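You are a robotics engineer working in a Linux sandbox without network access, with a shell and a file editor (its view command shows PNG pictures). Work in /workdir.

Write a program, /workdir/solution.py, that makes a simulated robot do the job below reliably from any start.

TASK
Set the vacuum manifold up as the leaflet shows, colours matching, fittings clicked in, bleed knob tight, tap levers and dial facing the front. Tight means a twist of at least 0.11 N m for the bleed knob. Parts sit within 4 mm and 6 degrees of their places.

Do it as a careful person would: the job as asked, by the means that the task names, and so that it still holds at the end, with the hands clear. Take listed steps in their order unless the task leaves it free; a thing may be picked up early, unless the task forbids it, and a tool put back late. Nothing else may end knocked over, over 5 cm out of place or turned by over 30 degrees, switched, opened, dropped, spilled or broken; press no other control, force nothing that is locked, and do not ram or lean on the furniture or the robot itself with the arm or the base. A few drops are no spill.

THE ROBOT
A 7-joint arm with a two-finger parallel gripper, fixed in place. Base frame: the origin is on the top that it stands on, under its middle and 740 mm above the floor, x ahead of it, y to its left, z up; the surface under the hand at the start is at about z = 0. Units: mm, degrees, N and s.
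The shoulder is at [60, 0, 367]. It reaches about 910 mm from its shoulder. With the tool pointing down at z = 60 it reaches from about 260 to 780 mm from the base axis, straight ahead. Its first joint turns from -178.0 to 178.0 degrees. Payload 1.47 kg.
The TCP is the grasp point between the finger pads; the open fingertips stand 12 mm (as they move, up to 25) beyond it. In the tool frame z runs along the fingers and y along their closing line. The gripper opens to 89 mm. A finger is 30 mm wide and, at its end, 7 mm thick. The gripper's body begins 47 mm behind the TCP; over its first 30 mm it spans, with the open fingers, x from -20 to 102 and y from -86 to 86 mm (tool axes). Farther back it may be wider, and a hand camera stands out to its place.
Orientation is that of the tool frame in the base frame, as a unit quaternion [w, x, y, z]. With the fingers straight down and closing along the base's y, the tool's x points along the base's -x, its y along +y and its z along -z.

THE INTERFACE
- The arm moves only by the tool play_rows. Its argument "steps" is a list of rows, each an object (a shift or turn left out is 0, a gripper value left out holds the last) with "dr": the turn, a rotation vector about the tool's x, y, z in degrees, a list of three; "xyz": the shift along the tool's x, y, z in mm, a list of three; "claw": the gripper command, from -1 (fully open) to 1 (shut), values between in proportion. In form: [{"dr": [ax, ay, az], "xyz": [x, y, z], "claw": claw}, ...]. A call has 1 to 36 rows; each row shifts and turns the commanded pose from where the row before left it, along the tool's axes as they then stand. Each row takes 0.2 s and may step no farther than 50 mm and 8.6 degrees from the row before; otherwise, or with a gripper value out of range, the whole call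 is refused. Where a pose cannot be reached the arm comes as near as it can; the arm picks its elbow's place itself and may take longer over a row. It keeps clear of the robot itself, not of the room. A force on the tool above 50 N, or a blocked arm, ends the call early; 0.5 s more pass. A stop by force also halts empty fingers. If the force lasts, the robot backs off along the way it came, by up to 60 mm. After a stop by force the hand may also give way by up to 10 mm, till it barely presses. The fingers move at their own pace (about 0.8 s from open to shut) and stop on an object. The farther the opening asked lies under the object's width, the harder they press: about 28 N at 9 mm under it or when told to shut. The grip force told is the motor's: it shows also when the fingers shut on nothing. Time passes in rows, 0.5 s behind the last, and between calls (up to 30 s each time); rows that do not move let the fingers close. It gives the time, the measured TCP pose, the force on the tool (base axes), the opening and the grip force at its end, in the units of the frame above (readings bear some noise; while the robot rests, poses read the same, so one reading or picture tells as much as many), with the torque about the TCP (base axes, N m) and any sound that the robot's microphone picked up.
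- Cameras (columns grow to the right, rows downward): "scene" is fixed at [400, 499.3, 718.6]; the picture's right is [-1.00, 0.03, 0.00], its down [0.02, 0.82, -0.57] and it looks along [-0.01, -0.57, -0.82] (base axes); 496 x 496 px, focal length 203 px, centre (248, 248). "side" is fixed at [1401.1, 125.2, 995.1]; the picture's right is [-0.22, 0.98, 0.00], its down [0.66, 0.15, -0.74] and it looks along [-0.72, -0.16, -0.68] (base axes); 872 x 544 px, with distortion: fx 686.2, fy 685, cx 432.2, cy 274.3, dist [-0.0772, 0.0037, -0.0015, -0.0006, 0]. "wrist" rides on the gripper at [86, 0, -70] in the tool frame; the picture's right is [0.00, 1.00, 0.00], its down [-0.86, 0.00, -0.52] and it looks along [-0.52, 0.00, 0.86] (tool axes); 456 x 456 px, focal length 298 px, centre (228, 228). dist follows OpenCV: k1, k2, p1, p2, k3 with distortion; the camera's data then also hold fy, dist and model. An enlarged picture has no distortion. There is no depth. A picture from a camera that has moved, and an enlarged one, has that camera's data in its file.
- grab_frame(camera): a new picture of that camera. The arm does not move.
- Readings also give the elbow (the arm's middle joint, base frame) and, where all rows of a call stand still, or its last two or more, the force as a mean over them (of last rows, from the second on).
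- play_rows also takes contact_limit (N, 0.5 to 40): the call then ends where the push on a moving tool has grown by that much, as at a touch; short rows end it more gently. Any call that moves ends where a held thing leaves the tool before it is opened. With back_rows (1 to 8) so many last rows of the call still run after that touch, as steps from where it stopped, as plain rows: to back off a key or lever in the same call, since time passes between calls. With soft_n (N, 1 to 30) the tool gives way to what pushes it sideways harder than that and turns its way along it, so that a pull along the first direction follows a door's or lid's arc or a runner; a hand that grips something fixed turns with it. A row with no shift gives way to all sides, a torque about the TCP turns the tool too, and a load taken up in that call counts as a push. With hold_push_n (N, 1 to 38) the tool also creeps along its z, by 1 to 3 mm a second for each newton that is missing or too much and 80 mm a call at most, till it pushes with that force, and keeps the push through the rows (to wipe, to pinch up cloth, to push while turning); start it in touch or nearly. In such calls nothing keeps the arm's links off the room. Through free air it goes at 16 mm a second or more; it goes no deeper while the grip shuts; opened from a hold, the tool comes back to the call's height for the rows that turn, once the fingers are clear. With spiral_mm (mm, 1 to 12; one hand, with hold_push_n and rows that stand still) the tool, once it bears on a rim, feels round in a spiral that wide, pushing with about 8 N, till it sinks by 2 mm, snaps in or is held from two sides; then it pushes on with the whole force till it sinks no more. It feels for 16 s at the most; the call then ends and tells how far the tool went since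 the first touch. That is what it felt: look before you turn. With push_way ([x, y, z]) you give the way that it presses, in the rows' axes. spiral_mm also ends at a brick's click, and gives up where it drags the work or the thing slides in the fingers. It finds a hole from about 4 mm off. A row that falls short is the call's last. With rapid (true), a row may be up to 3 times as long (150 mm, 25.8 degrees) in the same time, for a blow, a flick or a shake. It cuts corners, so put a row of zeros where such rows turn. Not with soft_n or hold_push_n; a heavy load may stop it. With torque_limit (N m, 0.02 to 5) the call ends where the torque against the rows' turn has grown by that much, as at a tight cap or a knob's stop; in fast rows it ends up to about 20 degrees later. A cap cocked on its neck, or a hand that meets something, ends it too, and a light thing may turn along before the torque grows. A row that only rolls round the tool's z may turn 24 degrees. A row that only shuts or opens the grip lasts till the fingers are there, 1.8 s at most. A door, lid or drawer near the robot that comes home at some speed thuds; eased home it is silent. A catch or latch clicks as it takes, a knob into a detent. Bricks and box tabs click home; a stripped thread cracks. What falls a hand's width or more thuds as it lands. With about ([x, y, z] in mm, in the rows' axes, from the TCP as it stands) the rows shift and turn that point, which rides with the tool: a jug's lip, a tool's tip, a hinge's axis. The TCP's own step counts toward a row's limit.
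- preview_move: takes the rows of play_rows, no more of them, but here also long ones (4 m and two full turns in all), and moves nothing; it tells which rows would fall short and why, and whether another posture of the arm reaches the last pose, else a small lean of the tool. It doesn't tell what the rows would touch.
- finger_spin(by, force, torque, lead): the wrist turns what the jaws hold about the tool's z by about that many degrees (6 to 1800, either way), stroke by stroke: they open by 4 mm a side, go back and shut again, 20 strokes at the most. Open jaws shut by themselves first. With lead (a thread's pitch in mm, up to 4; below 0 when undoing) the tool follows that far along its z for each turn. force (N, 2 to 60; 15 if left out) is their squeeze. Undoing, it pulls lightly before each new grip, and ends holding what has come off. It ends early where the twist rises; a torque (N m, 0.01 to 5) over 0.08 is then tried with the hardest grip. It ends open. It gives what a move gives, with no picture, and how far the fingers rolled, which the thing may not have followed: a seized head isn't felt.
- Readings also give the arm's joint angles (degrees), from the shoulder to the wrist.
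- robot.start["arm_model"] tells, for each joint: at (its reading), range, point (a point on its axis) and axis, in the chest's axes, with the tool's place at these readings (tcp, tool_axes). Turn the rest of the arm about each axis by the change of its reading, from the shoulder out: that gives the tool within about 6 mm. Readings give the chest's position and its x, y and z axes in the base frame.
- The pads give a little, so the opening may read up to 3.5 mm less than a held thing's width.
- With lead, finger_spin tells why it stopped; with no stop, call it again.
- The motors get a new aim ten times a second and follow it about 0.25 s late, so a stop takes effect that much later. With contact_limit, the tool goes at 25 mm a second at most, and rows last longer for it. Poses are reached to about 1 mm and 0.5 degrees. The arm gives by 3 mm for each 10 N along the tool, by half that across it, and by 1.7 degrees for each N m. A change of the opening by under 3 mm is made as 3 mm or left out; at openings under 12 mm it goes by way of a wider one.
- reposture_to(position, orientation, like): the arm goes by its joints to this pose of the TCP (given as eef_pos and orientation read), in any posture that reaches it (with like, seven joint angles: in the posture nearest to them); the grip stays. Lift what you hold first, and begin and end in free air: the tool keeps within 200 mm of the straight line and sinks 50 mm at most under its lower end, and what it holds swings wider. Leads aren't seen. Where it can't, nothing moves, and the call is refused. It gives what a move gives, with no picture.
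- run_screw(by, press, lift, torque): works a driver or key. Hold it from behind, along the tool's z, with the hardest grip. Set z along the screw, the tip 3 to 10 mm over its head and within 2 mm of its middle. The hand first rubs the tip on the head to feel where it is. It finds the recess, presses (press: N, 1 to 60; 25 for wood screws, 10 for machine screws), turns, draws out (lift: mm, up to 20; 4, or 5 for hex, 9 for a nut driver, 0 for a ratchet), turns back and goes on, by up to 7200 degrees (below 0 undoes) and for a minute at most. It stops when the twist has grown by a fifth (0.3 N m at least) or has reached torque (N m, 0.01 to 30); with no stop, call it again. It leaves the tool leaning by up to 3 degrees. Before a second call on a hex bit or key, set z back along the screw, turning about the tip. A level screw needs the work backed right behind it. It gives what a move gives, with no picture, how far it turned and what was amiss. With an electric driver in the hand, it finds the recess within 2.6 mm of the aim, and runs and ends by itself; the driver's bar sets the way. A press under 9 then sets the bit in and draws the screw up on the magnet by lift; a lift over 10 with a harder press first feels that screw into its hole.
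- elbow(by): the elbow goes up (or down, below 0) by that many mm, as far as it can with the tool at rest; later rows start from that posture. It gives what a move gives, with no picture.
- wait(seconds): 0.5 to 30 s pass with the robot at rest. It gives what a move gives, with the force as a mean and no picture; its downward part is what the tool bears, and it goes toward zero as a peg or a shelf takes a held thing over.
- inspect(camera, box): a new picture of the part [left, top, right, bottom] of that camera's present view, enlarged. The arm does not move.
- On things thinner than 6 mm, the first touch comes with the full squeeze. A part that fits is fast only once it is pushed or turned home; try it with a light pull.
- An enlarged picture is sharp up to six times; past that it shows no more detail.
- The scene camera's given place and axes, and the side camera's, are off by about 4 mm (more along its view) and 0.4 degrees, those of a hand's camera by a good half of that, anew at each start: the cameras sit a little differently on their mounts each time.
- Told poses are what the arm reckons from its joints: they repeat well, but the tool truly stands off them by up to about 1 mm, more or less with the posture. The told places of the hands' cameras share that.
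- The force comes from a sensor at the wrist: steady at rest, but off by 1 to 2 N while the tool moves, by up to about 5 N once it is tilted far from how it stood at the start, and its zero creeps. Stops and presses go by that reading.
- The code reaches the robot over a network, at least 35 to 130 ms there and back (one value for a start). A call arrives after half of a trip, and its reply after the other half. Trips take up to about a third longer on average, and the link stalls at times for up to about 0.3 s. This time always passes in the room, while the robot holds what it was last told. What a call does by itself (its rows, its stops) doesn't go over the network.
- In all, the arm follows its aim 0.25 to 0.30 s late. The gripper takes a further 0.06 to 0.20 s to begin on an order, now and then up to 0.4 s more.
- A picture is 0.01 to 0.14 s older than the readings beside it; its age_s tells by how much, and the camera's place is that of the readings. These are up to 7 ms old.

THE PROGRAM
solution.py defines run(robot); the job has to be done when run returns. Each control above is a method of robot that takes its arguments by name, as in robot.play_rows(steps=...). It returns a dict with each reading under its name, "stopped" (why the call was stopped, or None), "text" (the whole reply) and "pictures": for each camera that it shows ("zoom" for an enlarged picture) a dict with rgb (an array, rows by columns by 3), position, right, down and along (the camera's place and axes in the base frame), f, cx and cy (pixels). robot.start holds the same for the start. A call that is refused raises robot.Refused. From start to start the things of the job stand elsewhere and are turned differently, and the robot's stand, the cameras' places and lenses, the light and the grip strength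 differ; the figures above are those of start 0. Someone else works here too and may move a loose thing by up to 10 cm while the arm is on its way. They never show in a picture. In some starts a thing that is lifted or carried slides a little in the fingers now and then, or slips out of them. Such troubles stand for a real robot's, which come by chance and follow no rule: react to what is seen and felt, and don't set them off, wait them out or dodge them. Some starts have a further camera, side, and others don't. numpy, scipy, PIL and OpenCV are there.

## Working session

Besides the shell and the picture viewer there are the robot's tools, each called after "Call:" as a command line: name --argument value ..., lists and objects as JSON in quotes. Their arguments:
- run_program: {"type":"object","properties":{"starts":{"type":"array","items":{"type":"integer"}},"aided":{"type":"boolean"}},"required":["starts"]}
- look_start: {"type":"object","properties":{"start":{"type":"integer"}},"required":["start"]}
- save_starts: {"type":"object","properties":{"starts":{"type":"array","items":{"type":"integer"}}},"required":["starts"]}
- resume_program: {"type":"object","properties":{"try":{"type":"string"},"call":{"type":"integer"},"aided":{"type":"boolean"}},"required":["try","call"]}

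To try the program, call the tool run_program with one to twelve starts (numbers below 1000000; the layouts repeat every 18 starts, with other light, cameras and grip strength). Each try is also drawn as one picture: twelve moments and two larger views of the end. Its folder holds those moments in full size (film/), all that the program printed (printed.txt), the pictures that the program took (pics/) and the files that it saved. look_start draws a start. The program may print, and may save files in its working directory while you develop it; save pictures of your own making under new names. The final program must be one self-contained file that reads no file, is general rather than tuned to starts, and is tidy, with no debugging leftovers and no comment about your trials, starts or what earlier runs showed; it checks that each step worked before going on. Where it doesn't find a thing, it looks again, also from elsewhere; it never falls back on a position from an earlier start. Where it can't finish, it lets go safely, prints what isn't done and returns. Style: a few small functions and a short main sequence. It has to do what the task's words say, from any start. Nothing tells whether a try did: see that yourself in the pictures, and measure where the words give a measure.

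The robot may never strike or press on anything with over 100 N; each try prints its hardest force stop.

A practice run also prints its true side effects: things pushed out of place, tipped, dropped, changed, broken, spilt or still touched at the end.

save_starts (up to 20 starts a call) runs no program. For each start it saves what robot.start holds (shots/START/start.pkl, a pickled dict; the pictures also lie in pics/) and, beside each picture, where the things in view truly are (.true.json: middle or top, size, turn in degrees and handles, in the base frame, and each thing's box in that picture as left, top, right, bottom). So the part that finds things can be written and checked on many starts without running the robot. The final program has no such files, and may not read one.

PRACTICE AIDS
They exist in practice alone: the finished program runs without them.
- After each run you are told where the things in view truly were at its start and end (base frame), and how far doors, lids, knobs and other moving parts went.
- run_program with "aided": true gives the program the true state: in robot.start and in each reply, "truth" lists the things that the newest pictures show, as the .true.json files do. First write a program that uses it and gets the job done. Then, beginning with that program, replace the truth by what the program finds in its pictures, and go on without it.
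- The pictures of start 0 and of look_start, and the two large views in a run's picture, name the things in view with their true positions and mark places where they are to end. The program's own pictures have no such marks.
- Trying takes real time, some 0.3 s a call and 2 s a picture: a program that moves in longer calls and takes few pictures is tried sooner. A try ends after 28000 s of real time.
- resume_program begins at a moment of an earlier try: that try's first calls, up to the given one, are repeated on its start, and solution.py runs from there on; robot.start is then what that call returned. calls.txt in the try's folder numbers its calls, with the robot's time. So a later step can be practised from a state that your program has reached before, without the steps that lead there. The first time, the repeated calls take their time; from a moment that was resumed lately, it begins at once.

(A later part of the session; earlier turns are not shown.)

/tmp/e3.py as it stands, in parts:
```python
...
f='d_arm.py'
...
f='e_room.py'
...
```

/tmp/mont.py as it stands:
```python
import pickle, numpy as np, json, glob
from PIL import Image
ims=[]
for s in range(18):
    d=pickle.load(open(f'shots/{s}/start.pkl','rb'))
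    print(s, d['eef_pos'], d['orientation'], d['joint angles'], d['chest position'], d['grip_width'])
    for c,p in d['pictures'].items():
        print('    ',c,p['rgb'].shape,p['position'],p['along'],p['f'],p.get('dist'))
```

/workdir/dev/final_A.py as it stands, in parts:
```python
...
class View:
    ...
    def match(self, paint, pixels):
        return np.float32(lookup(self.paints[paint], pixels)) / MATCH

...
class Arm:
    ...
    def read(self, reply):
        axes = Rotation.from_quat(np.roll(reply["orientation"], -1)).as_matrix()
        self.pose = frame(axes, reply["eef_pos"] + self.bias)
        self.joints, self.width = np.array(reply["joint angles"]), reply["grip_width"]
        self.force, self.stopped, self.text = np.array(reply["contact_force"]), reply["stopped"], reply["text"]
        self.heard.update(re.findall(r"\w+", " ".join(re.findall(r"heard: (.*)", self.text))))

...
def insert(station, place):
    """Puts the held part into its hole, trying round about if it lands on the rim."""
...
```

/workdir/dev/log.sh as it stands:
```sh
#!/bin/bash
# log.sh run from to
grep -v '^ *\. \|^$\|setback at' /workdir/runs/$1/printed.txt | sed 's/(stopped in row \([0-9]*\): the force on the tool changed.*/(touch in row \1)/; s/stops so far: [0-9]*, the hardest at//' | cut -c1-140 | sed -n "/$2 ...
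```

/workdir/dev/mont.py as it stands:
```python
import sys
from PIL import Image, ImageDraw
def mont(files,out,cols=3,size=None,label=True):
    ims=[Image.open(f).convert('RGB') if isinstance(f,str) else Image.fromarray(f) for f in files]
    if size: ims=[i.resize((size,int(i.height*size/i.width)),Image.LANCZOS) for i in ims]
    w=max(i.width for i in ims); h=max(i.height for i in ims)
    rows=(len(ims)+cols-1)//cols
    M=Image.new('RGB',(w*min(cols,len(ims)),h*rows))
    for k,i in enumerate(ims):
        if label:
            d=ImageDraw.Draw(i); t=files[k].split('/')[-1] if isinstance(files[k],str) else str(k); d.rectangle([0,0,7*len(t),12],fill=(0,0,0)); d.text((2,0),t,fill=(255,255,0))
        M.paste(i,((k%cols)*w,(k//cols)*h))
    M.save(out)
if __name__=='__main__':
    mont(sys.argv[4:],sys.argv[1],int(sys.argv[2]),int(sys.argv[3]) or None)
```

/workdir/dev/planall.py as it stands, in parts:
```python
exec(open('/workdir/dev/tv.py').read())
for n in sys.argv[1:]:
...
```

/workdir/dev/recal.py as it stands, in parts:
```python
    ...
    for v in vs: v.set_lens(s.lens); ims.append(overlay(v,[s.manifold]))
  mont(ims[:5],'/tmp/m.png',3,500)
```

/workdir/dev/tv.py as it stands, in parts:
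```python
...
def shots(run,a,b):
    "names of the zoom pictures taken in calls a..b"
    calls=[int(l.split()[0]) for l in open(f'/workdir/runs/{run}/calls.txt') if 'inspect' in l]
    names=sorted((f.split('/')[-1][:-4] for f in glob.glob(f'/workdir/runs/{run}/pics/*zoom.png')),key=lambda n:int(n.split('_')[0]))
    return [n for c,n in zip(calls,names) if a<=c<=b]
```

Call:
run_program --starts '[74,75,76,77,78,79,84,90]'

```text
start 74: the program ran to its end; ended at 2654 s after 1600 calls; force stops 0; side effects: none; picture: runs/047_start74/film.png
truly, at the start (base frame, mm): vial carrier middle [87.0, 299.0, 38.0], turned 90.0 degrees; manifold lid middle [213.0, 279.0, 22.0], turned 90.0 degrees; red vial middle [802.0, 267.0, 30.0], turned 94.0 degrees; yellow vial middle [388.0, 436.0, 30.0], turned -166.0 degrees; green vial middle [632.0, 421.0, 30.0], turned -87.0 degrees; blue vial middle [534.0, 413.0, 30.0], turned 101.0 degrees; red tap middle [658.0, 337.0, 28.0], turned -2.0 degrees; red cartridge middle [518.0, 125.0, 8.0], turned 123.0 degrees; yellow tap middle [656.0, 285.0, 28.0], turned -2.0 degrees; yellow cartridge middle [775.0, 431.0, 9.0], turned 17.0 degrees; green tap middle [654.0, 233.0, 28.0], turned -2.0 degrees; green cartridge middle [571.0, 100.0, 8.0], turned -108.0 degrees; blue tap middle [618.0, 162.0, 7.0], turned 94.0 degrees; blue cartridge middle [702.0, 138.0, 14.0], turned -68.0 degrees; brass hose nipple middle [400.0, 132.0, 8.0], turned 63.0 degrees; small dial gauge middle [470.0, 424.0, 11.0], turned 61.0 degrees
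truly, at the end (base frame, mm): vial carrier middle [399.0, 330.0, 55.0], turned 1.0 degrees; manifold lid middle [399.0, 331.0, 99.0], turned 0.0 degrees; red vial middle [318.0, 328.0, 51.0], turned -67.0 degrees; yellow vial middle [363.0, 329.0, 51.0], turned 48.0 degrees; green vial middle [436.0, 330.0, 51.0], turned -22.0 degrees; blue vial middle [479.0, 330.0, 51.0], turned -10.0 degrees; red tap middle [319.0, 326.0, 130.0], turned 0.0 degrees; red cartridge middle [319.0, 331.0, 175.0], turned 113.0 degrees; yellow tap middle [363.0, 326.0, 130.0], turned 0.0 degrees; yellow cartridge middle [363.0, 331.0, 175.0], turned 57.0 degrees; green tap middle [435.0, 326.0, 130.0], turned 0.0 degrees; green cartridge middle [435.0, 331.0, 175.0], turned 69.0 degrees; blue tap middle [479.0, 326.0, 130.0], turned 1.0 degrees; blue cartridge middle [479.0, 331.0, 175.0], turned -53.0 degrees; brass hose nipple middle [334.0, 266.0, 45.0], turned -89.0 degrees; small dial gauge middle [400.0, 267.0, 53.0], turned 1.0 degrees
Setback: there is no clear way to go.
The manifold is set up.

start 75: the program ran to its end; ended at 2589 s after 1620 calls; force stops 0; side effects: none; picture: runs/047_start75/film.png
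truly, at the start (base frame, mm): vial carrier middle [102.0, 284.0, 38.0], turned 85.0 degrees; manifold lid middle [192.0, 279.0, 22.0], turned 91.0 degrees; red vial middle [533.0, 62.0, 30.0], turned -31.0 degrees; yellow vial middle [762.0, 377.0, 30.0], turned -135.0 degrees; green vial middle [569.0, 366.0, 30.0], turned -69.0 degrees; blue vial middle [337.0, 79.0, 30.0], turned -8.0 degrees; red tap middle [644.0, 306.0, 28.0], turned 3.0 degrees; red cartridge middle [756.0, 27.0, 9.0], turned -19.0 degrees; yellow tap middle [647.0, 255.0, 28.0], turned 3.0 degrees; yellow cartridge middle [791.0, 125.0, 14.0], turned -10.0 degrees; green tap middle [649.0, 203.0, 28.0], turned 3.0 degrees; green cartridge middle [798.0, 77.0, 14.0], turned -93.0 degrees; blue tap middle [652.0, 151.0, 28.0], turned 3.0 degrees; blue cartridge middle [430.0, 398.0, 9.0], turned 135.0 degrees; brass hose nipple middle [612.0, 40.0, 8.0], turned -4.0 degrees; small dial gauge middle [404.0, 71.0, 11.0], turned 124.0 degrees
truly, at the end (base frame, mm): vial carrier middle [399.0, 279.0, 55.0], turned 180.0 degrees; manifold lid middle [401.0, 282.0, 99.0], turned 0.0 degrees; red vial middle [318.0, 279.0, 51.0], turned 53.0 degrees; yellow vial middle [362.0, 280.0, 51.0], turned -112.0 degrees; green vial middle [435.0, 279.0, 51.0], turned -15.0 degrees; blue vial middle [479.0, 278.0, 51.0], turned 67.0 degrees; red tap middle [321.0, 277.0, 130.0], turned 0.0 degrees; red cartridge middle [321.0, 282.0, 175.0], turned 60.0 degrees; yellow tap middle [365.0, 277.0, 130.0], turned 1.0 degrees; yellow cartridge middle [365.0, 282.0, 175.0], turned 52.0 degrees; green tap middle [437.0, 277.0, 130.0], turned 0.0 degrees; green cartridge middle [437.0, 282.0, 175.0],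 turned 113.0 degrees; blue tap middle [481.0, 277.0, 130.0], turned 0.0 degrees; blue cartridge middle [481.0, 281.0, 175.0], turned 52.0 degrees; brass hose nipple middle [334.0, 217.0, 45.0], turned -102.0 degrees; small dial gauge middle [400.0, 217.0, 53.0], turned 0.0 degrees
The manifold is set up.

start 76: the program ran to its end; ended at 2512 s after 1513 calls; force stops 1, the hardest at 50 N; side effects: none; picture: runs/047_start76/film.png
truly, at the start (base frame, mm): vial carrier middle [89.0, 281.0, 38.0], turned 90.0 degrees; manifold lid middle [201.0, 329.0, 22.0], turned 81.0 degrees; red vial middle [513.0, 77.0, 30.0], turned 41.0 degrees; yellow vial middle [600.0, 71.0, 30.0], turned -61.0 degrees; green vial middle [399.0, 411.0, 30.0], turned 57.0 degrees; blue vial middle [750.0, 126.0, 30.0], turned 27.0 degrees; red tap middle [638.0, 364.0, 28.0], turned 3.0 degrees; red cartridge middle [540.0, 186.0, 15.0], turned -178.0 degrees; yellow tap middle [641.0, 312.0, 28.0], turned 3.0 degrees; yellow cartridge middle [808.0, 307.0, 9.0], turned -34.0 degrees; green tap middle [644.0, 260.0, 28.0], turned 3.0 degrees; green cartridge middle [642.0, 159.0, 9.0], turned 49.0 degrees; blue tap middle [647.0, 208.0, 28.0], turned 3.0 degrees; blue cartridge middle [516.0, 142.0, 9.0], turned 21.0 degrees; brass hose nipple middle [410.0, 107.0, 8.0], turned -83.0 degrees; small dial gauge middle [493.0, 428.0, 11.0], turned -22.0 degrees
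truly, at the end (base frame, mm): vial carrier middle [399.0, 329.0, 55.0], turned 180.0 degrees; manifold lid middle [399.0, 332.0, 99.0], turned 0.0 degrees; red vial middle [319.0, 330.0, 51.0], turned 125.0 degrees; yellow vial middle [363.0, 328.0, 51.0], turned 22.0 degrees; green vial middle [435.0, 329.0, 51.0], turned 90.0 degrees; blue vial middle [479.0, 329.0, 51.0], turned 104.0 degrees; red tap middle [319.0, 327.0, 130.0], turned -1.0 degrees; red cartridge middle [319.0, 332.0, 175.0], turned 84.0 degrees; yellow tap middle [363.0, 327.0, 130.0], turned 0.0 degrees; yellow cartridge middle [363.0, 332.0, 175.0], turned 76.0 degrees; green tap middle [435.0, 327.0, 130.0], turned 0.0 degrees; green cartridge middle [435.0, 331.0, 175.0], turned 90.0 degrees; blue tap middle [479.0, 327.0, 130.0], turned 1.0 degrees; blue cartridge middle [479.0, 331.0, 175.0], turned 112.0 degrees; brass hose nipple middle [334.0, 267.0, 45.0], turned -88.0 degrees; small dial gauge middle [400.0, 267.0, 53.0], turned 1.0 degrees
The manifold is set up.

start 77: the program ran to its end; ended at 2561 s after 1578 calls; force stops 1, the hardest at 51 N; side effects: none; picture: runs/047_start77/film.png
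truly, at the start (base frame, mm): vial carrier middle [255.0, 30.0, 38.0], turned 47.0 degrees; manifold lid middle [382.0, 48.0, 22.0], turned 44.0 degrees; red vial middle [761.0, -402.0, 30.0], turned 36.0 degrees; yellow vial middle [740.0, -155.0, 30.0], turned -141.0 degrees; green vial middle [590.0, -453.0, 30.0], turned -10.0 degrees; blue vial middle [600.0, -38.0, 30.0], turned 60.0 degrees; red tap middle [749.0, -232.0, 28.0], turned -43.0 degrees; red cartridge middle [440.0, -318.0, 9.0], turned -46.0 degrees; yellow tap middle [714.0, -270.0, 28.0], turned -43.0 degrees; yellow cartridge middle [656.0, -39.0, 9.0], turned 177.0 degrees; green tap middle [679.0, -308.0, 28.0], turned -43.0 degrees; green cartridge middle [552.0, -453.0, 9.0], turned -146.0 degrees; blue tap middle [643.0, -346.0, 28.0], turned -43.0 degrees; blue cartridge middle [693.0, -104.0, 9.0], turned 164.0 degrees; brass hose nipple middle [686.0, -71.0, 8.0], turned 48.0 degrees; small dial gauge middle [421.0, -367.0, 11.0], turned -23.0 degrees
truly, at the end (base frame, mm): vial carrier middle [554.0, -84.0, 55.0], turned 135.0 degrees; manifold lid middle [552.0, -83.0, 99.0], turned -45.0 degrees; red vial middle [497.0, -28.0, 51.0], turned 165.0 degrees; yellow vial middle [528.0, -59.0, 51.0], turned -81.0 degrees; green vial middle [580.0, -109.0, 51.0], turned 71.0 degrees; blue vial middle [611.0, -141.0, 51.0], turned 91.0 degrees; red tap middle [492.0, -30.0, 130.0], turned -45.0 degrees; red cartridge middle [496.0, -26.0, 175.0], turned 53.0 degrees; yellow tap middle [523.0, -61.0, 130.0], turned -44.0 degrees; yellow cartridge middle [527.0, -58.0, 175.0], turned 23.0 degrees; green tap middle [574.0, -112.0, 130.0], turned -45.0 degrees; green cartridge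 middle [577.0, -109.0, 175.0], turned 45.0 degrees; blue tap middle [605.0, -143.0, 130.0], turned -45.0 degrees; blue cartridge middle [608.0, -140.0, 175.0], turned 52.0 degrees; brass hose nipple middle [460.0, -82.0, 45.0], turned -107.0 degrees; small dial gauge middle [507.0, -129.0, 53.0], turned -45.0 degrees
The manifold is set up.

start 78: the program ran to its end; ended at 2595 s after 1551 calls; force stops 0; side effects: none; picture: runs/047_start78/film.png
truly, at the start (base frame, mm): vial carrier middle [306.0, 151.0, 38.0], turned 34.0 degrees; manifold lid middle [387.0, 99.0, 22.0], turned 42.0 degrees; red vial middle [737.0, -130.0, 30.0], turned -111.0 degrees; yellow vial middle [781.0, -419.0, 30.0], turned -43.0 degrees; green vial middle [687.0, -91.0, 30.0], turned -169.0 degrees; blue vial middle [509.0, -264.0, 30.0], turned -34.0 degrees; red tap middle [707.0, -191.0, 28.0], turned -44.0 degrees; red cartridge middle [806.0, -306.0, 9.0], turned 132.0 degrees; yellow tap middle [671.0, -229.0, 28.0], turned -44.0 degrees; yellow cartridge middle [617.0, -52.0, 9.0], turned -55.0 degrees; green tap middle [635.0, -266.0, 28.0], turned -44.0 degrees; green cartridge middle [628.0, -390.0, 9.0], turned 127.0 degrees; blue tap middle [598.0, -303.0, 28.0], turned -44.0 degrees; blue cartridge middle [515.0, -342.0, 9.0], turned 16.0 degrees; brass hose nipple middle [389.0, -310.0, 8.0], turned -145.0 degrees; small dial gauge middle [368.0, -209.0, 11.0], turned 65.0 degrees
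truly, at the end (base frame, mm): vial carrier middle [516.0, -48.0, 55.0], turned 135.0 degrees; manifold lid middle [517.0, -48.0, 99.0], turned -45.0 degrees; red vial middle [460.0, 9.0, 51.0], turned -56.0 degrees; yellow vial middle [491.0, -22.0, 51.0], turned 66.0 degrees; green vial middle [541.0, -73.0, 51.0], turned -112.0 degrees; blue vial middle [573.0, -104.0, 51.0], turned 37.0 degrees; red tap middle [458.0, 5.0, 130.0], turned -44.0 degrees; red cartridge middle [461.0, 9.0, 175.0], turned 9.0 degrees; yellow tap middle [489.0, -26.0, 130.0], turned -44.0 degrees; yellow cartridge middle [492.0, -22.0, 175.0], turned 22.0 degrees; green tap middle [539.0, -77.0, 130.0], turned -44.0 degrees; green cartridge middle [542.0, -73.0, 175.0], turned -23.0 degrees; blue tap middle [570.0, -108.0, 130.0], turned -45.0 degrees; blue cartridge middle [574.0, -105.0, 175.0], turned 30.0 degrees; brass hose nipple middle [425.0, -48.0, 45.0], turned -136.0 degrees; small dial gauge middle [471.0, -94.0, 53.0], turned -45.0 degrees
Setback: the fingers did not shut on the nipple as they should.
The manifold is set up.

start 79: the program ran to its end; ended at 2479 s after 1488 calls; force stops 1, the hardest at 50 N; side effects: none; picture: runs/047_start79/film.png
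truly, at the start (base frame, mm): vial carrier middle [410.0, 185.0, 38.0], turned 38.0 degrees; manifold lid middle [370.0, 21.0, 22.0], turned 45.0 degrees; red vial middle [696.0, -157.0, 30.0], turned 171.0 degrees; yellow vial middle [817.0, -368.0, 30.0], turned 98.0 degrees; green vial middle [380.0, -326.0, 30.0], turned 15.0 degrees; blue vial middle [583.0, -273.0, 30.0], turned -60.0 degrees; red tap middle [701.0, -276.0, 28.0], turned -46.0 degrees; red cartridge middle [558.0, -470.0, 9.0], turned -168.0 degrees; yellow tap middle [663.0, -312.0, 28.0], turned -46.0 degrees; yellow cartridge middle [772.0, -218.0, 9.0], turned -132.0 degrees; green tap middle [626.0, -349.0, 28.0], turned -46.0 degrees; green cartridge middle [784.0, -398.0, 9.0], turned -73.0 degrees; blue tap middle [588.0, -385.0, 28.0], turned -46.0 degrees; blue cartridge middle [503.0, -387.0, 9.0], turned -107.0 degrees; brass hose nipple middle [355.0, -276.0, 8.0], turned 56.0 degrees; small dial gauge middle [279.0, -168.0, 11.0], turned 36.0 degrees
truly, at the end (base frame, mm): vial carrier middle [518.0, -119.0, 55.0], turned 135.0 degrees; manifold lid middle [518.0, -120.0, 99.0], turned -45.0 degrees; red vial middle [462.0, -63.0, 51.0], turned -125.0 degrees; yellow vial middle [493.0, -94.0, 51.0], turned -112.0 degrees; green vial middle [544.0, -146.0, 51.0], turned 112.0 degrees; blue vial middle [575.0, -176.0, 51.0], turned 10.0 degrees; red tap middle [458.0, -67.0, 130.0], turned -44.0 degrees; red cartridge middle [462.0, -63.0, 175.0], turned 52.0 degrees; yellow tap middle [489.0, -98.0, 130.0], turned -44.0 degrees; yellow cartridge middle [493.0, -94.0, 175.0], turned 52.0 degrees; green tap middle [540.0, -148.0, 130.0], turned -44.0 degrees; green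 cartridge middle [544.0, -145.0, 175.0], turned -27.0 degrees; blue tap middle [572.0, -180.0, 130.0], turned -44.0 degrees; blue cartridge middle [575.0, -176.0, 175.0], turned 46.0 degrees; brass hose nipple middle [425.0, -119.0, 45.0], turned -134.0 degrees; small dial gauge middle [472.0, -165.0, 53.0], turned -45.0 degrees
Setback: the fingers did not shut on the green cartridge as they should.
The manifold is set up.

start 84: the program ran to its end; ended at 2251 s after 1413 calls; force stops 1, the hardest at 50 N; side effects: none; picture: runs/047_start84/film.png
truly, at the start (base frame, mm): vial carrier middle [241.0, 88.0, 38.0], turned 41.0 degrees; manifold lid middle [307.0, 21.0, 22.0], turned 48.0 degrees; red vial middle [677.0, -449.0, 30.0], turned -154.0 degrees; yellow vial middle [601.0, -375.0, 30.0], turned -20.0 degrees; green vial middle [750.0, -350.0, 30.0], turned -150.0 degrees; blue vial middle [360.0, -251.0, 30.0], turned 70.0 degrees; red tap middle [710.0, -197.0, 28.0], turned -43.0 degrees; red cartridge middle [825.0, -218.0, 9.0], turned 69.0 degrees; yellow tap middle [674.0, -235.0, 28.0], turned -43.0 degrees; yellow cartridge middle [505.0, -446.0, 9.0], turned -137.0 degrees; green tap middle [638.0, -273.0, 28.0], turned -43.0 degrees; green cartridge middle [832.0, -173.0, 9.0], turned 14.0 degrees; blue tap middle [602.0, -311.0, 28.0], turned -43.0 degrees; blue cartridge middle [566.0, 13.0, 9.0], turned -134.0 degrees; brass hose nipple middle [291.0, -194.0, 8.0], turned 159.0 degrees; small dial gauge middle [481.0, -410.0, 11.0], turned -168.0 degrees
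truly, at the end (base frame, mm): vial carrier middle [514.0, -49.0, 55.0], turned 135.0 degrees; manifold lid middle [516.0, -47.0, 99.0], turned -45.0 degrees; red vial middle [458.0, 8.0, 51.0], turned 157.0 degrees; yellow vial middle [489.0, -23.0, 51.0], turned 64.0 degrees; green vial middle [540.0, -75.0, 51.0], turned 105.0 degrees; blue vial middle [570.0, -106.0, 51.0], turned -105.0 degrees; red tap middle [457.0, 6.0, 130.0], turned -45.0 degrees; red cartridge middle [460.0, 10.0, 175.0], turned 37.0 degrees; yellow tap middle [488.0, -25.0, 130.0], turned -44.0 degrees; yellow cartridge middle [491.0, -22.0, 175.0], turned 44.0 degrees; green tap middle [538.0, -76.0, 130.0], turned -44.0 degrees; green cartridge middle [541.0, -73.0, 175.0], turned 45.0 degrees; blue tap middle [569.0, -108.0, 130.0], turned -44.0 degrees; blue cartridge middle [572.0, -104.0, 175.0], turned -23.0 degrees; brass hose nipple middle [425.0, -47.0, 45.0], turned -105.0 degrees; small dial gauge middle [471.0, -94.0, 53.0], turned -45.0 degrees
The manifold is set up.

start 90: the program ran to its end; ended at 2239 s after 1381 calls; force stops 0; side effects: none; picture: runs/047_start90/film.png
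truly, at the start (base frame, mm): vial carrier middle [770.0, -81.0, 38.0], turned -94.0 degrees; manifold lid middle [678.0, -222.0, 22.0], turned -88.0 degrees; red vial middle [441.0, -41.0, 30.0], turned -175.0 degrees; yellow vial middle [477.0, 23.0, 30.0], turned -148.0 degrees; green vial middle [98.0, -160.0, 30.0], turned 165.0 degrees; blue vial middle [317.0, -25.0, 30.0], turned -172.0 degrees; red tap middle [263.0, -267.0, 28.0], turned 180.0 degrees; red cartridge middle [378.0, -349.0, 9.0], turned 39.0 degrees; yellow tap middle [263.0, -215.0, 28.0], turned 180.0 degrees; yellow cartridge middle [191.0, -353.0, 9.0], turned 19.0 degrees; green tap middle [263.0, -163.0, 28.0], turned 180.0 degrees; green cartridge middle [134.0, -255.0, 9.0], turned -128.0 degrees; blue tap middle [264.0, -111.0, 28.0], turned 180.0 degrees; blue cartridge middle [197.0, -53.0, 9.0], turned 124.0 degrees; brass hose nipple middle [481.0, -308.0, 8.0], turned 115.0 degrees; small dial gauge middle [347.0, 54.0, 11.0], turned 104.0 degrees
truly, at the end (base frame, mm): vial carrier middle [499.0, -232.0, 55.0], turned 180.0 degrees; manifold lid middle [499.0, -231.0, 99.0], turned 180.0 degrees; red vial middle [578.0, -233.0, 51.0], turned 107.0 degrees; yellow vial middle [535.0, -233.0, 51.0], turned 126.0 degrees; green vial middle [463.0, -232.0, 51.0], turned 169.0 degrees; blue vial middle [418.0, -233.0, 51.0], turned 108.0 degrees; red tap middle [579.0, -226.0, 130.0], turned -180.0 degrees; red cartridge middle [579.0, -231.0, 175.0], turned -115.0 degrees; yellow tap middle [535.0, -226.0, 130.0], turned 179.0 degrees; yellow cartridge middle [535.0, -231.0, 175.0], turned -121.0 degrees; green tap middle [463.0, -226.0, 130.0], turned 179.0 degrees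; green cartridge middle [463.0, -231.0, 175.0], turned -90.0 degrees; blue tap middle [419.0, -226.0, 130.0], turned 180.0 degrees; blue cartridge middle [419.0, -231.0, 175.0], turned -91.0 degrees; brass hose nipple middle [566.0, -167.0, 45.0], turned 47.0 degrees; small dial gauge middle [500.0, -167.0, 53.0], turned -180.0 degrees
The manifold is set up.
```

```bash
cd /workdir; md5sum solution.py dev/final_A.py; cat > /tmp/ends.py <<'P'
import sys,glob,cv2,numpy as np
sys.path.insert(0,'/workdir/dev')
for r in sys.argv[1:]: print(r,sorted(f.split('/')[-1] for f in glob.glob(f'/workdir/runs/{r}/film/*')))
P
python3 /tmp/ends.py 047_start74
```

```text
6c91d2f93dc355de169b016e36c3ad1a  solution.py
6c91d2f93dc355de169b016e36c3ad1a  dev/final_A.py
047_start74 ['00_0s.png', '01_52s.png', '02_137s.png', '03_248s.png', '04_392s.png', '05_604s.png', '06_980s.png', '07_1210s.png', '08_1491s.png', '09_1832s.png', '10_2253s.png', '11_2654s.png']
```

View /workdir/runs/047_start74/film.png

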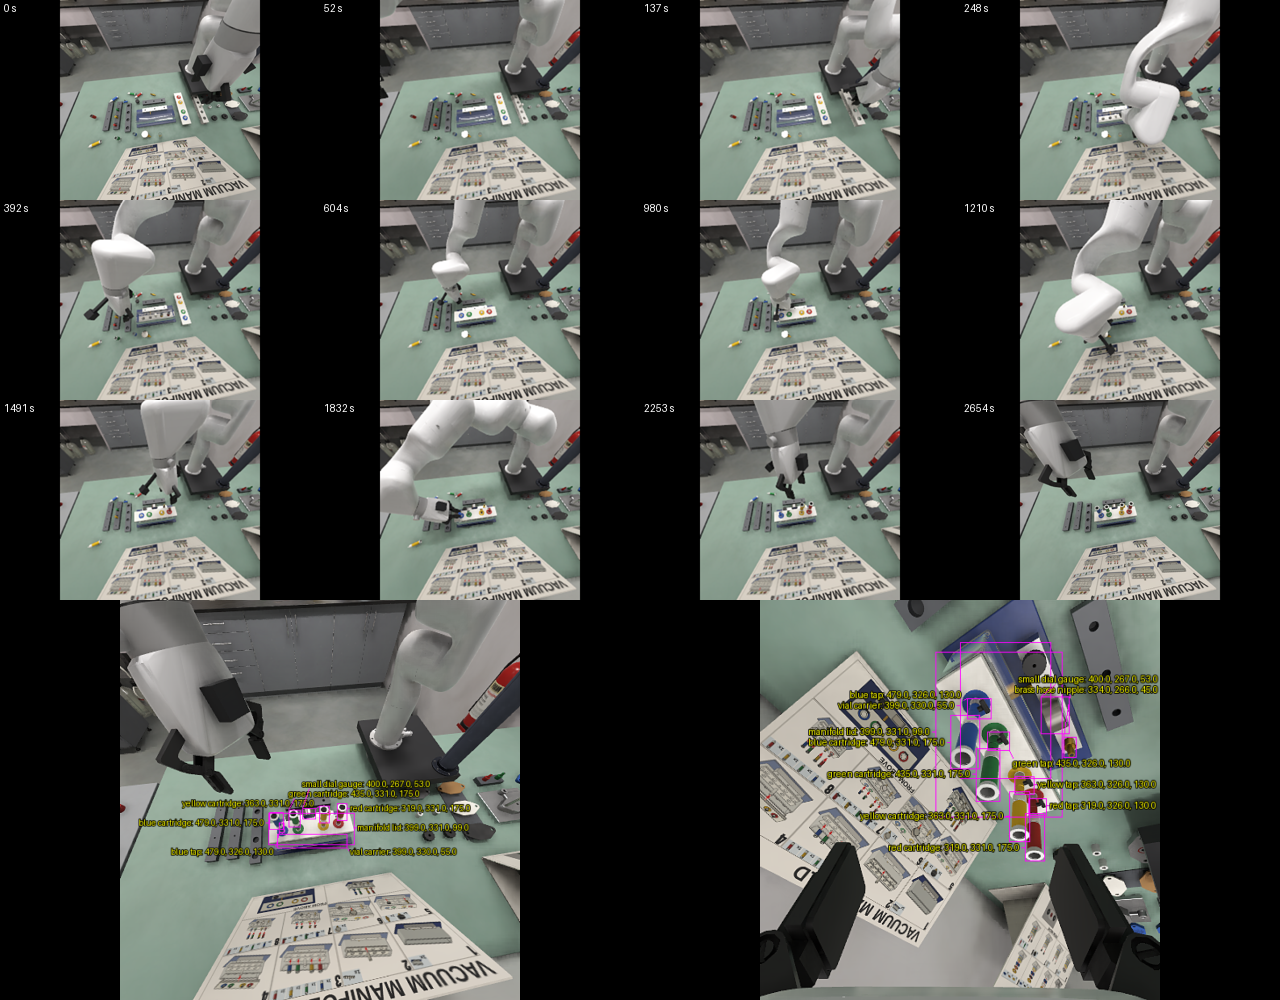

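Call:
run_program --starts '[80,81]'

```text
start 80: the program ran to its end; ended at 2386 s after 1530 calls; force stops 0; side effects: none; picture: runs/048_start80/film.png
truly, at the start (base frame, mm): vial carrier middle [680.0, 463.0, 38.0], turned -52.0 degrees; manifold lid middle [622.0, 353.0, 22.0], turned -49.0 degrees; red vial middle [279.0, -164.0, 30.0], turned -149.0 degrees; yellow vial middle [478.0, 464.0, 30.0], turned -101.0 degrees; green vial middle [438.0, -25.0, 30.0], turned 14.0 degrees; blue vial middle [553.0, 90.0, 30.0], turned 160.0 degrees; red tap middle [360.0, 1.0, 28.0], turned -135.0 degrees; red cartridge middle [444.0, 441.0, 9.0], turned -101.0 degrees; yellow tap middle [323.0, 38.0, 28.0], turned -135.0 degrees; yellow cartridge middle [346.0, -118.0, 9.0], turned 169.0 degrees; green tap middle [269.0, 44.0, 11.0], turned 139.0 degrees; green cartridge middle [278.0, 238.0, 9.0], turned 148.0 degrees; blue tap middle [250.0, 112.0, 28.0], turned -135.0 degrees; blue cartridge middle [229.0, 191.0, 9.0], turned 115.0 degrees; brass hose nipple middle [637.0, 204.0, 8.0], turned -49.0 degrees; small dial gauge middle [319.0, 279.0, 11.0], turned 168.0 degrees
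truly, at the end (base frame, mm): vial carrier middle [519.0, 190.0, 55.0], turned 45.0 degrees; manifold lid middle [518.0, 188.0, 99.0], turned -135.0 degrees; red vial middle [576.0, 247.0, 51.0], turned -159.0 degrees; yellow vial middle [544.0, 216.0, 51.0], turned 171.0 degrees; green vial middle [493.0, 165.0, 51.0], turned -30.0 degrees; blue vial middle [462.0, 133.0, 51.0], turned 112.0 degrees; red tap middle [571.0, 249.0, 130.0], turned -135.0 degrees; red cartridge middle [574.0, 245.0, 175.0], turned 91.0 degrees; yellow tap middle [540.0, 217.0, 130.0], turned -135.0 degrees; yellow cartridge middle [543.0, 214.0, 175.0], turned -92.0 degrees; green tap middle [489.0, 166.0, 130.0], turned -135.0 degrees; green cartridge middle [492.0, 163.0, 175.0], turned -45.0 degrees; blue tap middle [458.0, 135.0, 130.0], turned -135.0 degrees; blue cartridge middle [461.0, 132.0, 175.0], turned -45.0 degrees; brass hose nipple middle [518.0, 282.0, 45.0], turned 93.0 degrees; small dial gauge middle [472.0, 235.0, 53.0], turned -135.0 degrees
Setback: the green tap has slid too far in the fingers.
Setback: the green tap has slid too far in the fingers.
The manifold is set up.

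start 81: the program ran to its end; ended at 2605 s after 1601 calls; force stops 1, the hardest at 56 N; side effects: none; picture: runs/048_start81/film.png
truly, at the start (base frame, mm): vial carrier middle [66.0, 320.0, 38.0], turned 103.0 degrees; manifold lid middle [168.0, 248.0, 22.0], turned 89.0 degrees; red vial middle [430.0, 356.0, 30.0], turned -109.0 degrees; yellow vial middle [661.0, 449.0, 30.0], turned 155.0 degrees; green vial middle [487.0, 354.0, 30.0], turned -31.0 degrees; blue vial middle [501.0, 96.0, 30.0], turned 64.0 degrees; red tap middle [612.0, 295.0, 28.0], turned -1.0 degrees; red cartridge middle [714.0, 205.0, 9.0], turned 66.0 degrees; yellow tap middle [611.0, 243.0, 28.0], turned -1.0 degrees; yellow cartridge middle [703.0, 267.0, 9.0], turned -94.0 degrees; green tap middle [611.0, 191.0, 28.0], turned -1.0 degrees; green cartridge middle [373.0, 99.0, 9.0], turned 1.0 degrees; blue tap middle [610.0, 139.0, 28.0], turned -1.0 degrees; blue cartridge middle [757.0, 169.0, 9.0], turned -77.0 degrees; brass hose nipple middle [236.0, 123.0, 8.0], turned 139.0 degrees; small dial gauge middle [458.0, 23.0, 11.0], turned -45.0 degrees
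truly, at the end (base frame, mm): vial carrier middle [349.0, 283.0, 55.0], turned 0.0 degrees; manifold lid middle [349.0, 280.0, 99.0], turned 0.0 degrees; red vial middle [268.0, 283.0, 51.0], turned -80.0 degrees; yellow vial middle [312.0, 282.0, 51.0], turned 68.0 degrees; green vial middle [384.0, 283.0, 51.0], turned 21.0 degrees; blue vial middle [429.0, 283.0, 51.0], turned 109.0 degrees; red tap middle [269.0, 275.0, 130.0], turned 3.0 degrees; red cartridge middle [269.0, 280.0, 175.0], turned 45.0 degrees; yellow tap middle [313.0, 275.0, 130.0], turned 2.0 degrees; yellow cartridge middle [313.0, 280.0, 175.0], turned 97.0 degrees; green tap middle [385.0, 275.0, 130.0], turned 1.0 degrees; green cartridge middle [385.0, 280.0, 175.0], turned 82.0 degrees; blue tap middle [429.0, 275.0, 130.0], turned -1.0 degrees; blue cartridge middle [428.0, 280.0, 175.0], turned 76.0 degrees; brass hose nipple middle [284.0, 217.0, 45.0], turned -91.0 degrees; small dial gauge middle [350.0, 217.0, 53.0], turned 0.0 degrees
Setback: the hand was held up (stopped in row 3: the held thing left the tool; the commanded pose is now the measured one).
The manifold is set up.
```

```bash
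cd /workdir; md5sum solution.py dev/final_A.py; for r in runs/047_start* runs/048_start*; do echo $r spins $(grep -c finger_spin $r/calls.txt) $(tr '\n' '|' < $r/printed.txt); done
```

```text
6c91d2f93dc355de169b016e36c3ad1a  solution.py
6c91d2f93dc355de169b016e36c3ad1a  dev/final_A.py
runs/047_start74 spins 50 Setback: there is no clear way to go.|The manifold is set up.|
runs/047_start75 spins 49 The manifold is set up.|
runs/047_start76 spins 49 The manifold is set up.|
runs/047_start77 spins 49 The manifold is set up.|
runs/047_start78 spins 49 Setback: the fingers did not shut on the nipple as they should.|The manifold is set up.|
runs/047_start79 spins 49 Setback: the fingers did not shut on the green cartridge as they should.|The manifold is set up.|
runs/047_start84 spins 49 The manifold is set up.|
runs/047_start90 spins 49 The manifold is set up.|
runs/048_start80 spins 49 Setback: the green tap has slid too far in the fingers.|Setback: the green tap has slid too far in the fingers.|The manifold is set up.|
runs/048_start81 spins 49 Setback: the hand was held up (stopped in row 3: the held thing left the tool; the commanded pose is now the measured one).|The manifold is set up.|
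```

```bash
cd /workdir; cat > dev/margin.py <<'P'
import numpy as np
def report(name,yaw,v):
    "v: carrier, lid, 4 vials, 4 cartridges, nipple, gauge (x y each)"
    v=np.reshape(v,(-1,2)).astype(float); a=np.radians(yaw); R=np.array([[np.cos(a),-np.sin(a)],[np.sin(a),np.cos(a)]])
    nom=np.array([(0,0),(0,0)]+[(x,0) for x in(-80,-36,36,80)]*2+[(-66,-65),(0,-65)])
    e=v@R-nom; e-=e[-2:].mean(0); n=np.linalg.norm(e,axis=1)
    print(name,'carrier',e[0].round(1),'%.1f'%n[0],'lid %.1f'%n[1],'| from manifold: vials %.1f carts %.1f'%(n[2:6].max(),n[6:10].max()),'| from holder: vials %.1f carts %.1f'%(np.linalg.norm(e[2:6]-e[0],axis=1).max(),np.linalg.norm(e[6:10]-e[1],axis=1).max()))
if __name__=='__main__':
  report(74,0,[399,330,399,331,318,328,363,329,436,330,479,330,319,331,363,331,435,331,479,331,334,266,400,267])
  report(75,0,[399,279,401,282,318,279,362,280,435,279,479,278,321,282,365,282,437,282,481,281,334,217,400,217])
  report(76,0,[399,329,399,332,319,330,363,328,435,329,479,329,319,332,363,332,435,331,479,331,334,267,400,267])
  report(77,-45,[554,-84,552,-83,497,-28,528,-59,580,-109,611,-141,496,-26,527,-58,577,-109,608,-140,460,-82,507,-129])
  report(78,-45,[516,-48,517,-48,460,9,491,-22,541,-73,573,-104,461,9,492,-22,542,-73,574,-105,425,-48,471,-94])
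  report(79,-45,[518,-119,518,-120,462,-63,493,-94,544,-146,575,-176,462,-63,493,-94,544,-145,575,-176,425,-119,472,-165])
  report(84,-45,[514,-49,516,-47,458,8,489,-23,540,-75,570,-106,460,10,491,-22,541,-73,572,-104,425,-47,471,-94])
  report(90,180,[499,-232,499,-231,578,-233,535,-233,463,-232,418,-233,579,-231,535,-231,463,-231,419,-231,566,-167,500,-167])
  report(80,-135,[519,190,518,188,576,247,544,216,493,165,462,133,574,245,543,214,492,163,461,132,518,282,472,235])
  report(81,0,[349,283,349,280,268,283,312,282,384,283,429,283,269,280,313,280,385,280,428,280,284,217,350,217])
P
python3 dev/margin.py; python3 - <<'P'
import re,glob,numpy as np
L=[]
for f in sorted(glob.glob('/workdir/runs/04[025]_start*/printed.txt')):
    cur=None; last={}
    for l in open(f):
        m=re.match(r'(\w* ?\w+) #\d+ (direct|DETOUR)',l)
        if m: cur=m[1]
        elif l.startswith('    seen') and cur: last[cur]=np.array(l.split('[')[1].split(']')[0].split(),float)
    L+=[(round(float(np.hypot(*v[3:5])),1),f.split('/')[-2],k,v.tolist()) for k,v in last.items() if 'cartridge' in k]
print(len(L)); [print(x) for x in sorted(L)[-6:]]
P
dev/log.sh 045_start69 "^blue cartridge" zzz 20
```

```text
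74 carrier [-1.  -1.5] 1.8 lid 1.1 | from manifold: vials 4.0 carts 1.1 | from holder: vials 2.2 carts 0.0
75 carrier [-1. -3.] 3.2 lid 1.0 | from manifold: vials 4.1 carts 1.4 | from holder: vials 1.4 carts 1.0
76 carrier [-1. -3.] 3.2 lid 1.0 | from manifold: vials 4.1 carts 1.4 | from holder: vials 1.0 carts 1.0
77 carrier [1.6 0.1] 1.6 lid 0.8 | from manifold: vials 2.3 carts 1.5 | from holder: vials 0.7 carts 0.7
78 carrier [-1.2 -0.7] 1.3 lid 0.5 | from manifold: vials 1.9 carts 1.1 | from holder: vials 0.7 carts 0.7
79 carrier [-0.1  0.4] 0.4 lid 0.7 | from manifold: vials 1.4 carts 0.8 | from holder: vials 1.6 carts 0.7
84 carrier [-1.5 -3.1] 3.5 lid 1.6 | from manifold: vials 4.2 carts 1.9 | from holder: vials 0.8 carts 0.7
90 carrier [1. 0.] 1.0 lid 1.4 | from manifold: vials 2.2 carts 1.4 | from holder: vials 1.4 carts 0.0
80 carrier [-1.5  0.4] 1.6 lid 1.3 | from manifold: vials 2.2 carts 0.8 | from holder: vials 0.7 carts 0.7
81 carrier [-1.  1.] 1.4 lid 2.2 | from manifold: vials 2.2 carts 2.8 | from holder: vials 1.4 carts 1.0
91
(2.1, '042_start63', 'yellow cartridge', [-1.5, -0.3, -0.5, 1.1, -1.8, -0.0])
(2.3, '045_start70', 'yellow cartridge', [-0.3, 0.6, -0.1, 1.8, -1.4, -0.0])
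(2.4, '040_start9', 'green cartridge', [0.2, 0.6, 1.1, 2.4, 0.1, 0.0])
(3.3, '042_start58', 'yellow cartridge', [-0.6, 0.4, -0.4, -3.2, 0.8, 0.0])
(4.7, '040_start8', 'yellow cartridge', [0.1, -0.1, -0.1, -2.2, 4.1, 0.0])
(4.9, '042_start60', 'yellow cartridge', [-0.5, -0.3, 0.4, -4.1, -2.7, 0.0])
blue cartridge #1474 DETOUR slants 8 8 w 17.4 25.4  lik 0.92 at [358. -10.   9.]
    hover lik 0.85 shown 1.00
    held 0.77 
  host lid [-0.3 -0.2 -0.2] lik 0.66 2
blue cartridge #1512 direct slants 60 30 w 17.4 31.4  lik 0.92 at [ 184. -282.    9.]
    hover lik 0.95 shown 1.00
    held 0.63 SLID [-1.4  2.   0.9] 0.75
    held 0.73 
    down [ 0.1 -0.6  6.9] F [-1.1  0.   0.6] w 16.8 row 5: touch
    seen [ 1.1  2.6  4.9  2.5 -1.2  0. ] lik 0.57 2
    pushed to 1.0 lean [-1.5 -3.1  0. ] SNAP
    seen [ 1.6  3.3  0.5  0.1 -1.3 -0. ] lik 0.70 2
calls 1593 real 2571 cpu 279 setbacks 1 failed []
```

```bash
cd /workdir; cat > /tmp/t55.py <<'P'
exec(open('/workdir/dev/tv.py').read())
ims=[]
for r in sorted(glob.glob('/workdir/runs/04[78]_start*')):
    run=r.split('/')[-1]; last=max(int(l.split()[0]) for l in open(r+'/calls.txt') if 'finger_spin' in l)
    n=shots(run,last,last+30)[0]; im=cv2.imread(f'{r}/pics/{n}.png')[...,::-1].copy(); cv2.putText(im,run,(30,16),0,.6,(255,255,0),2); ims.append(im)
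mont(ims,'/tmp/m.png',5,300)
P
rm -f /tmp/m.png; OMP_NUM_THREADS=1 python3 /tmp/t55.py
```

```text
(no output)
```

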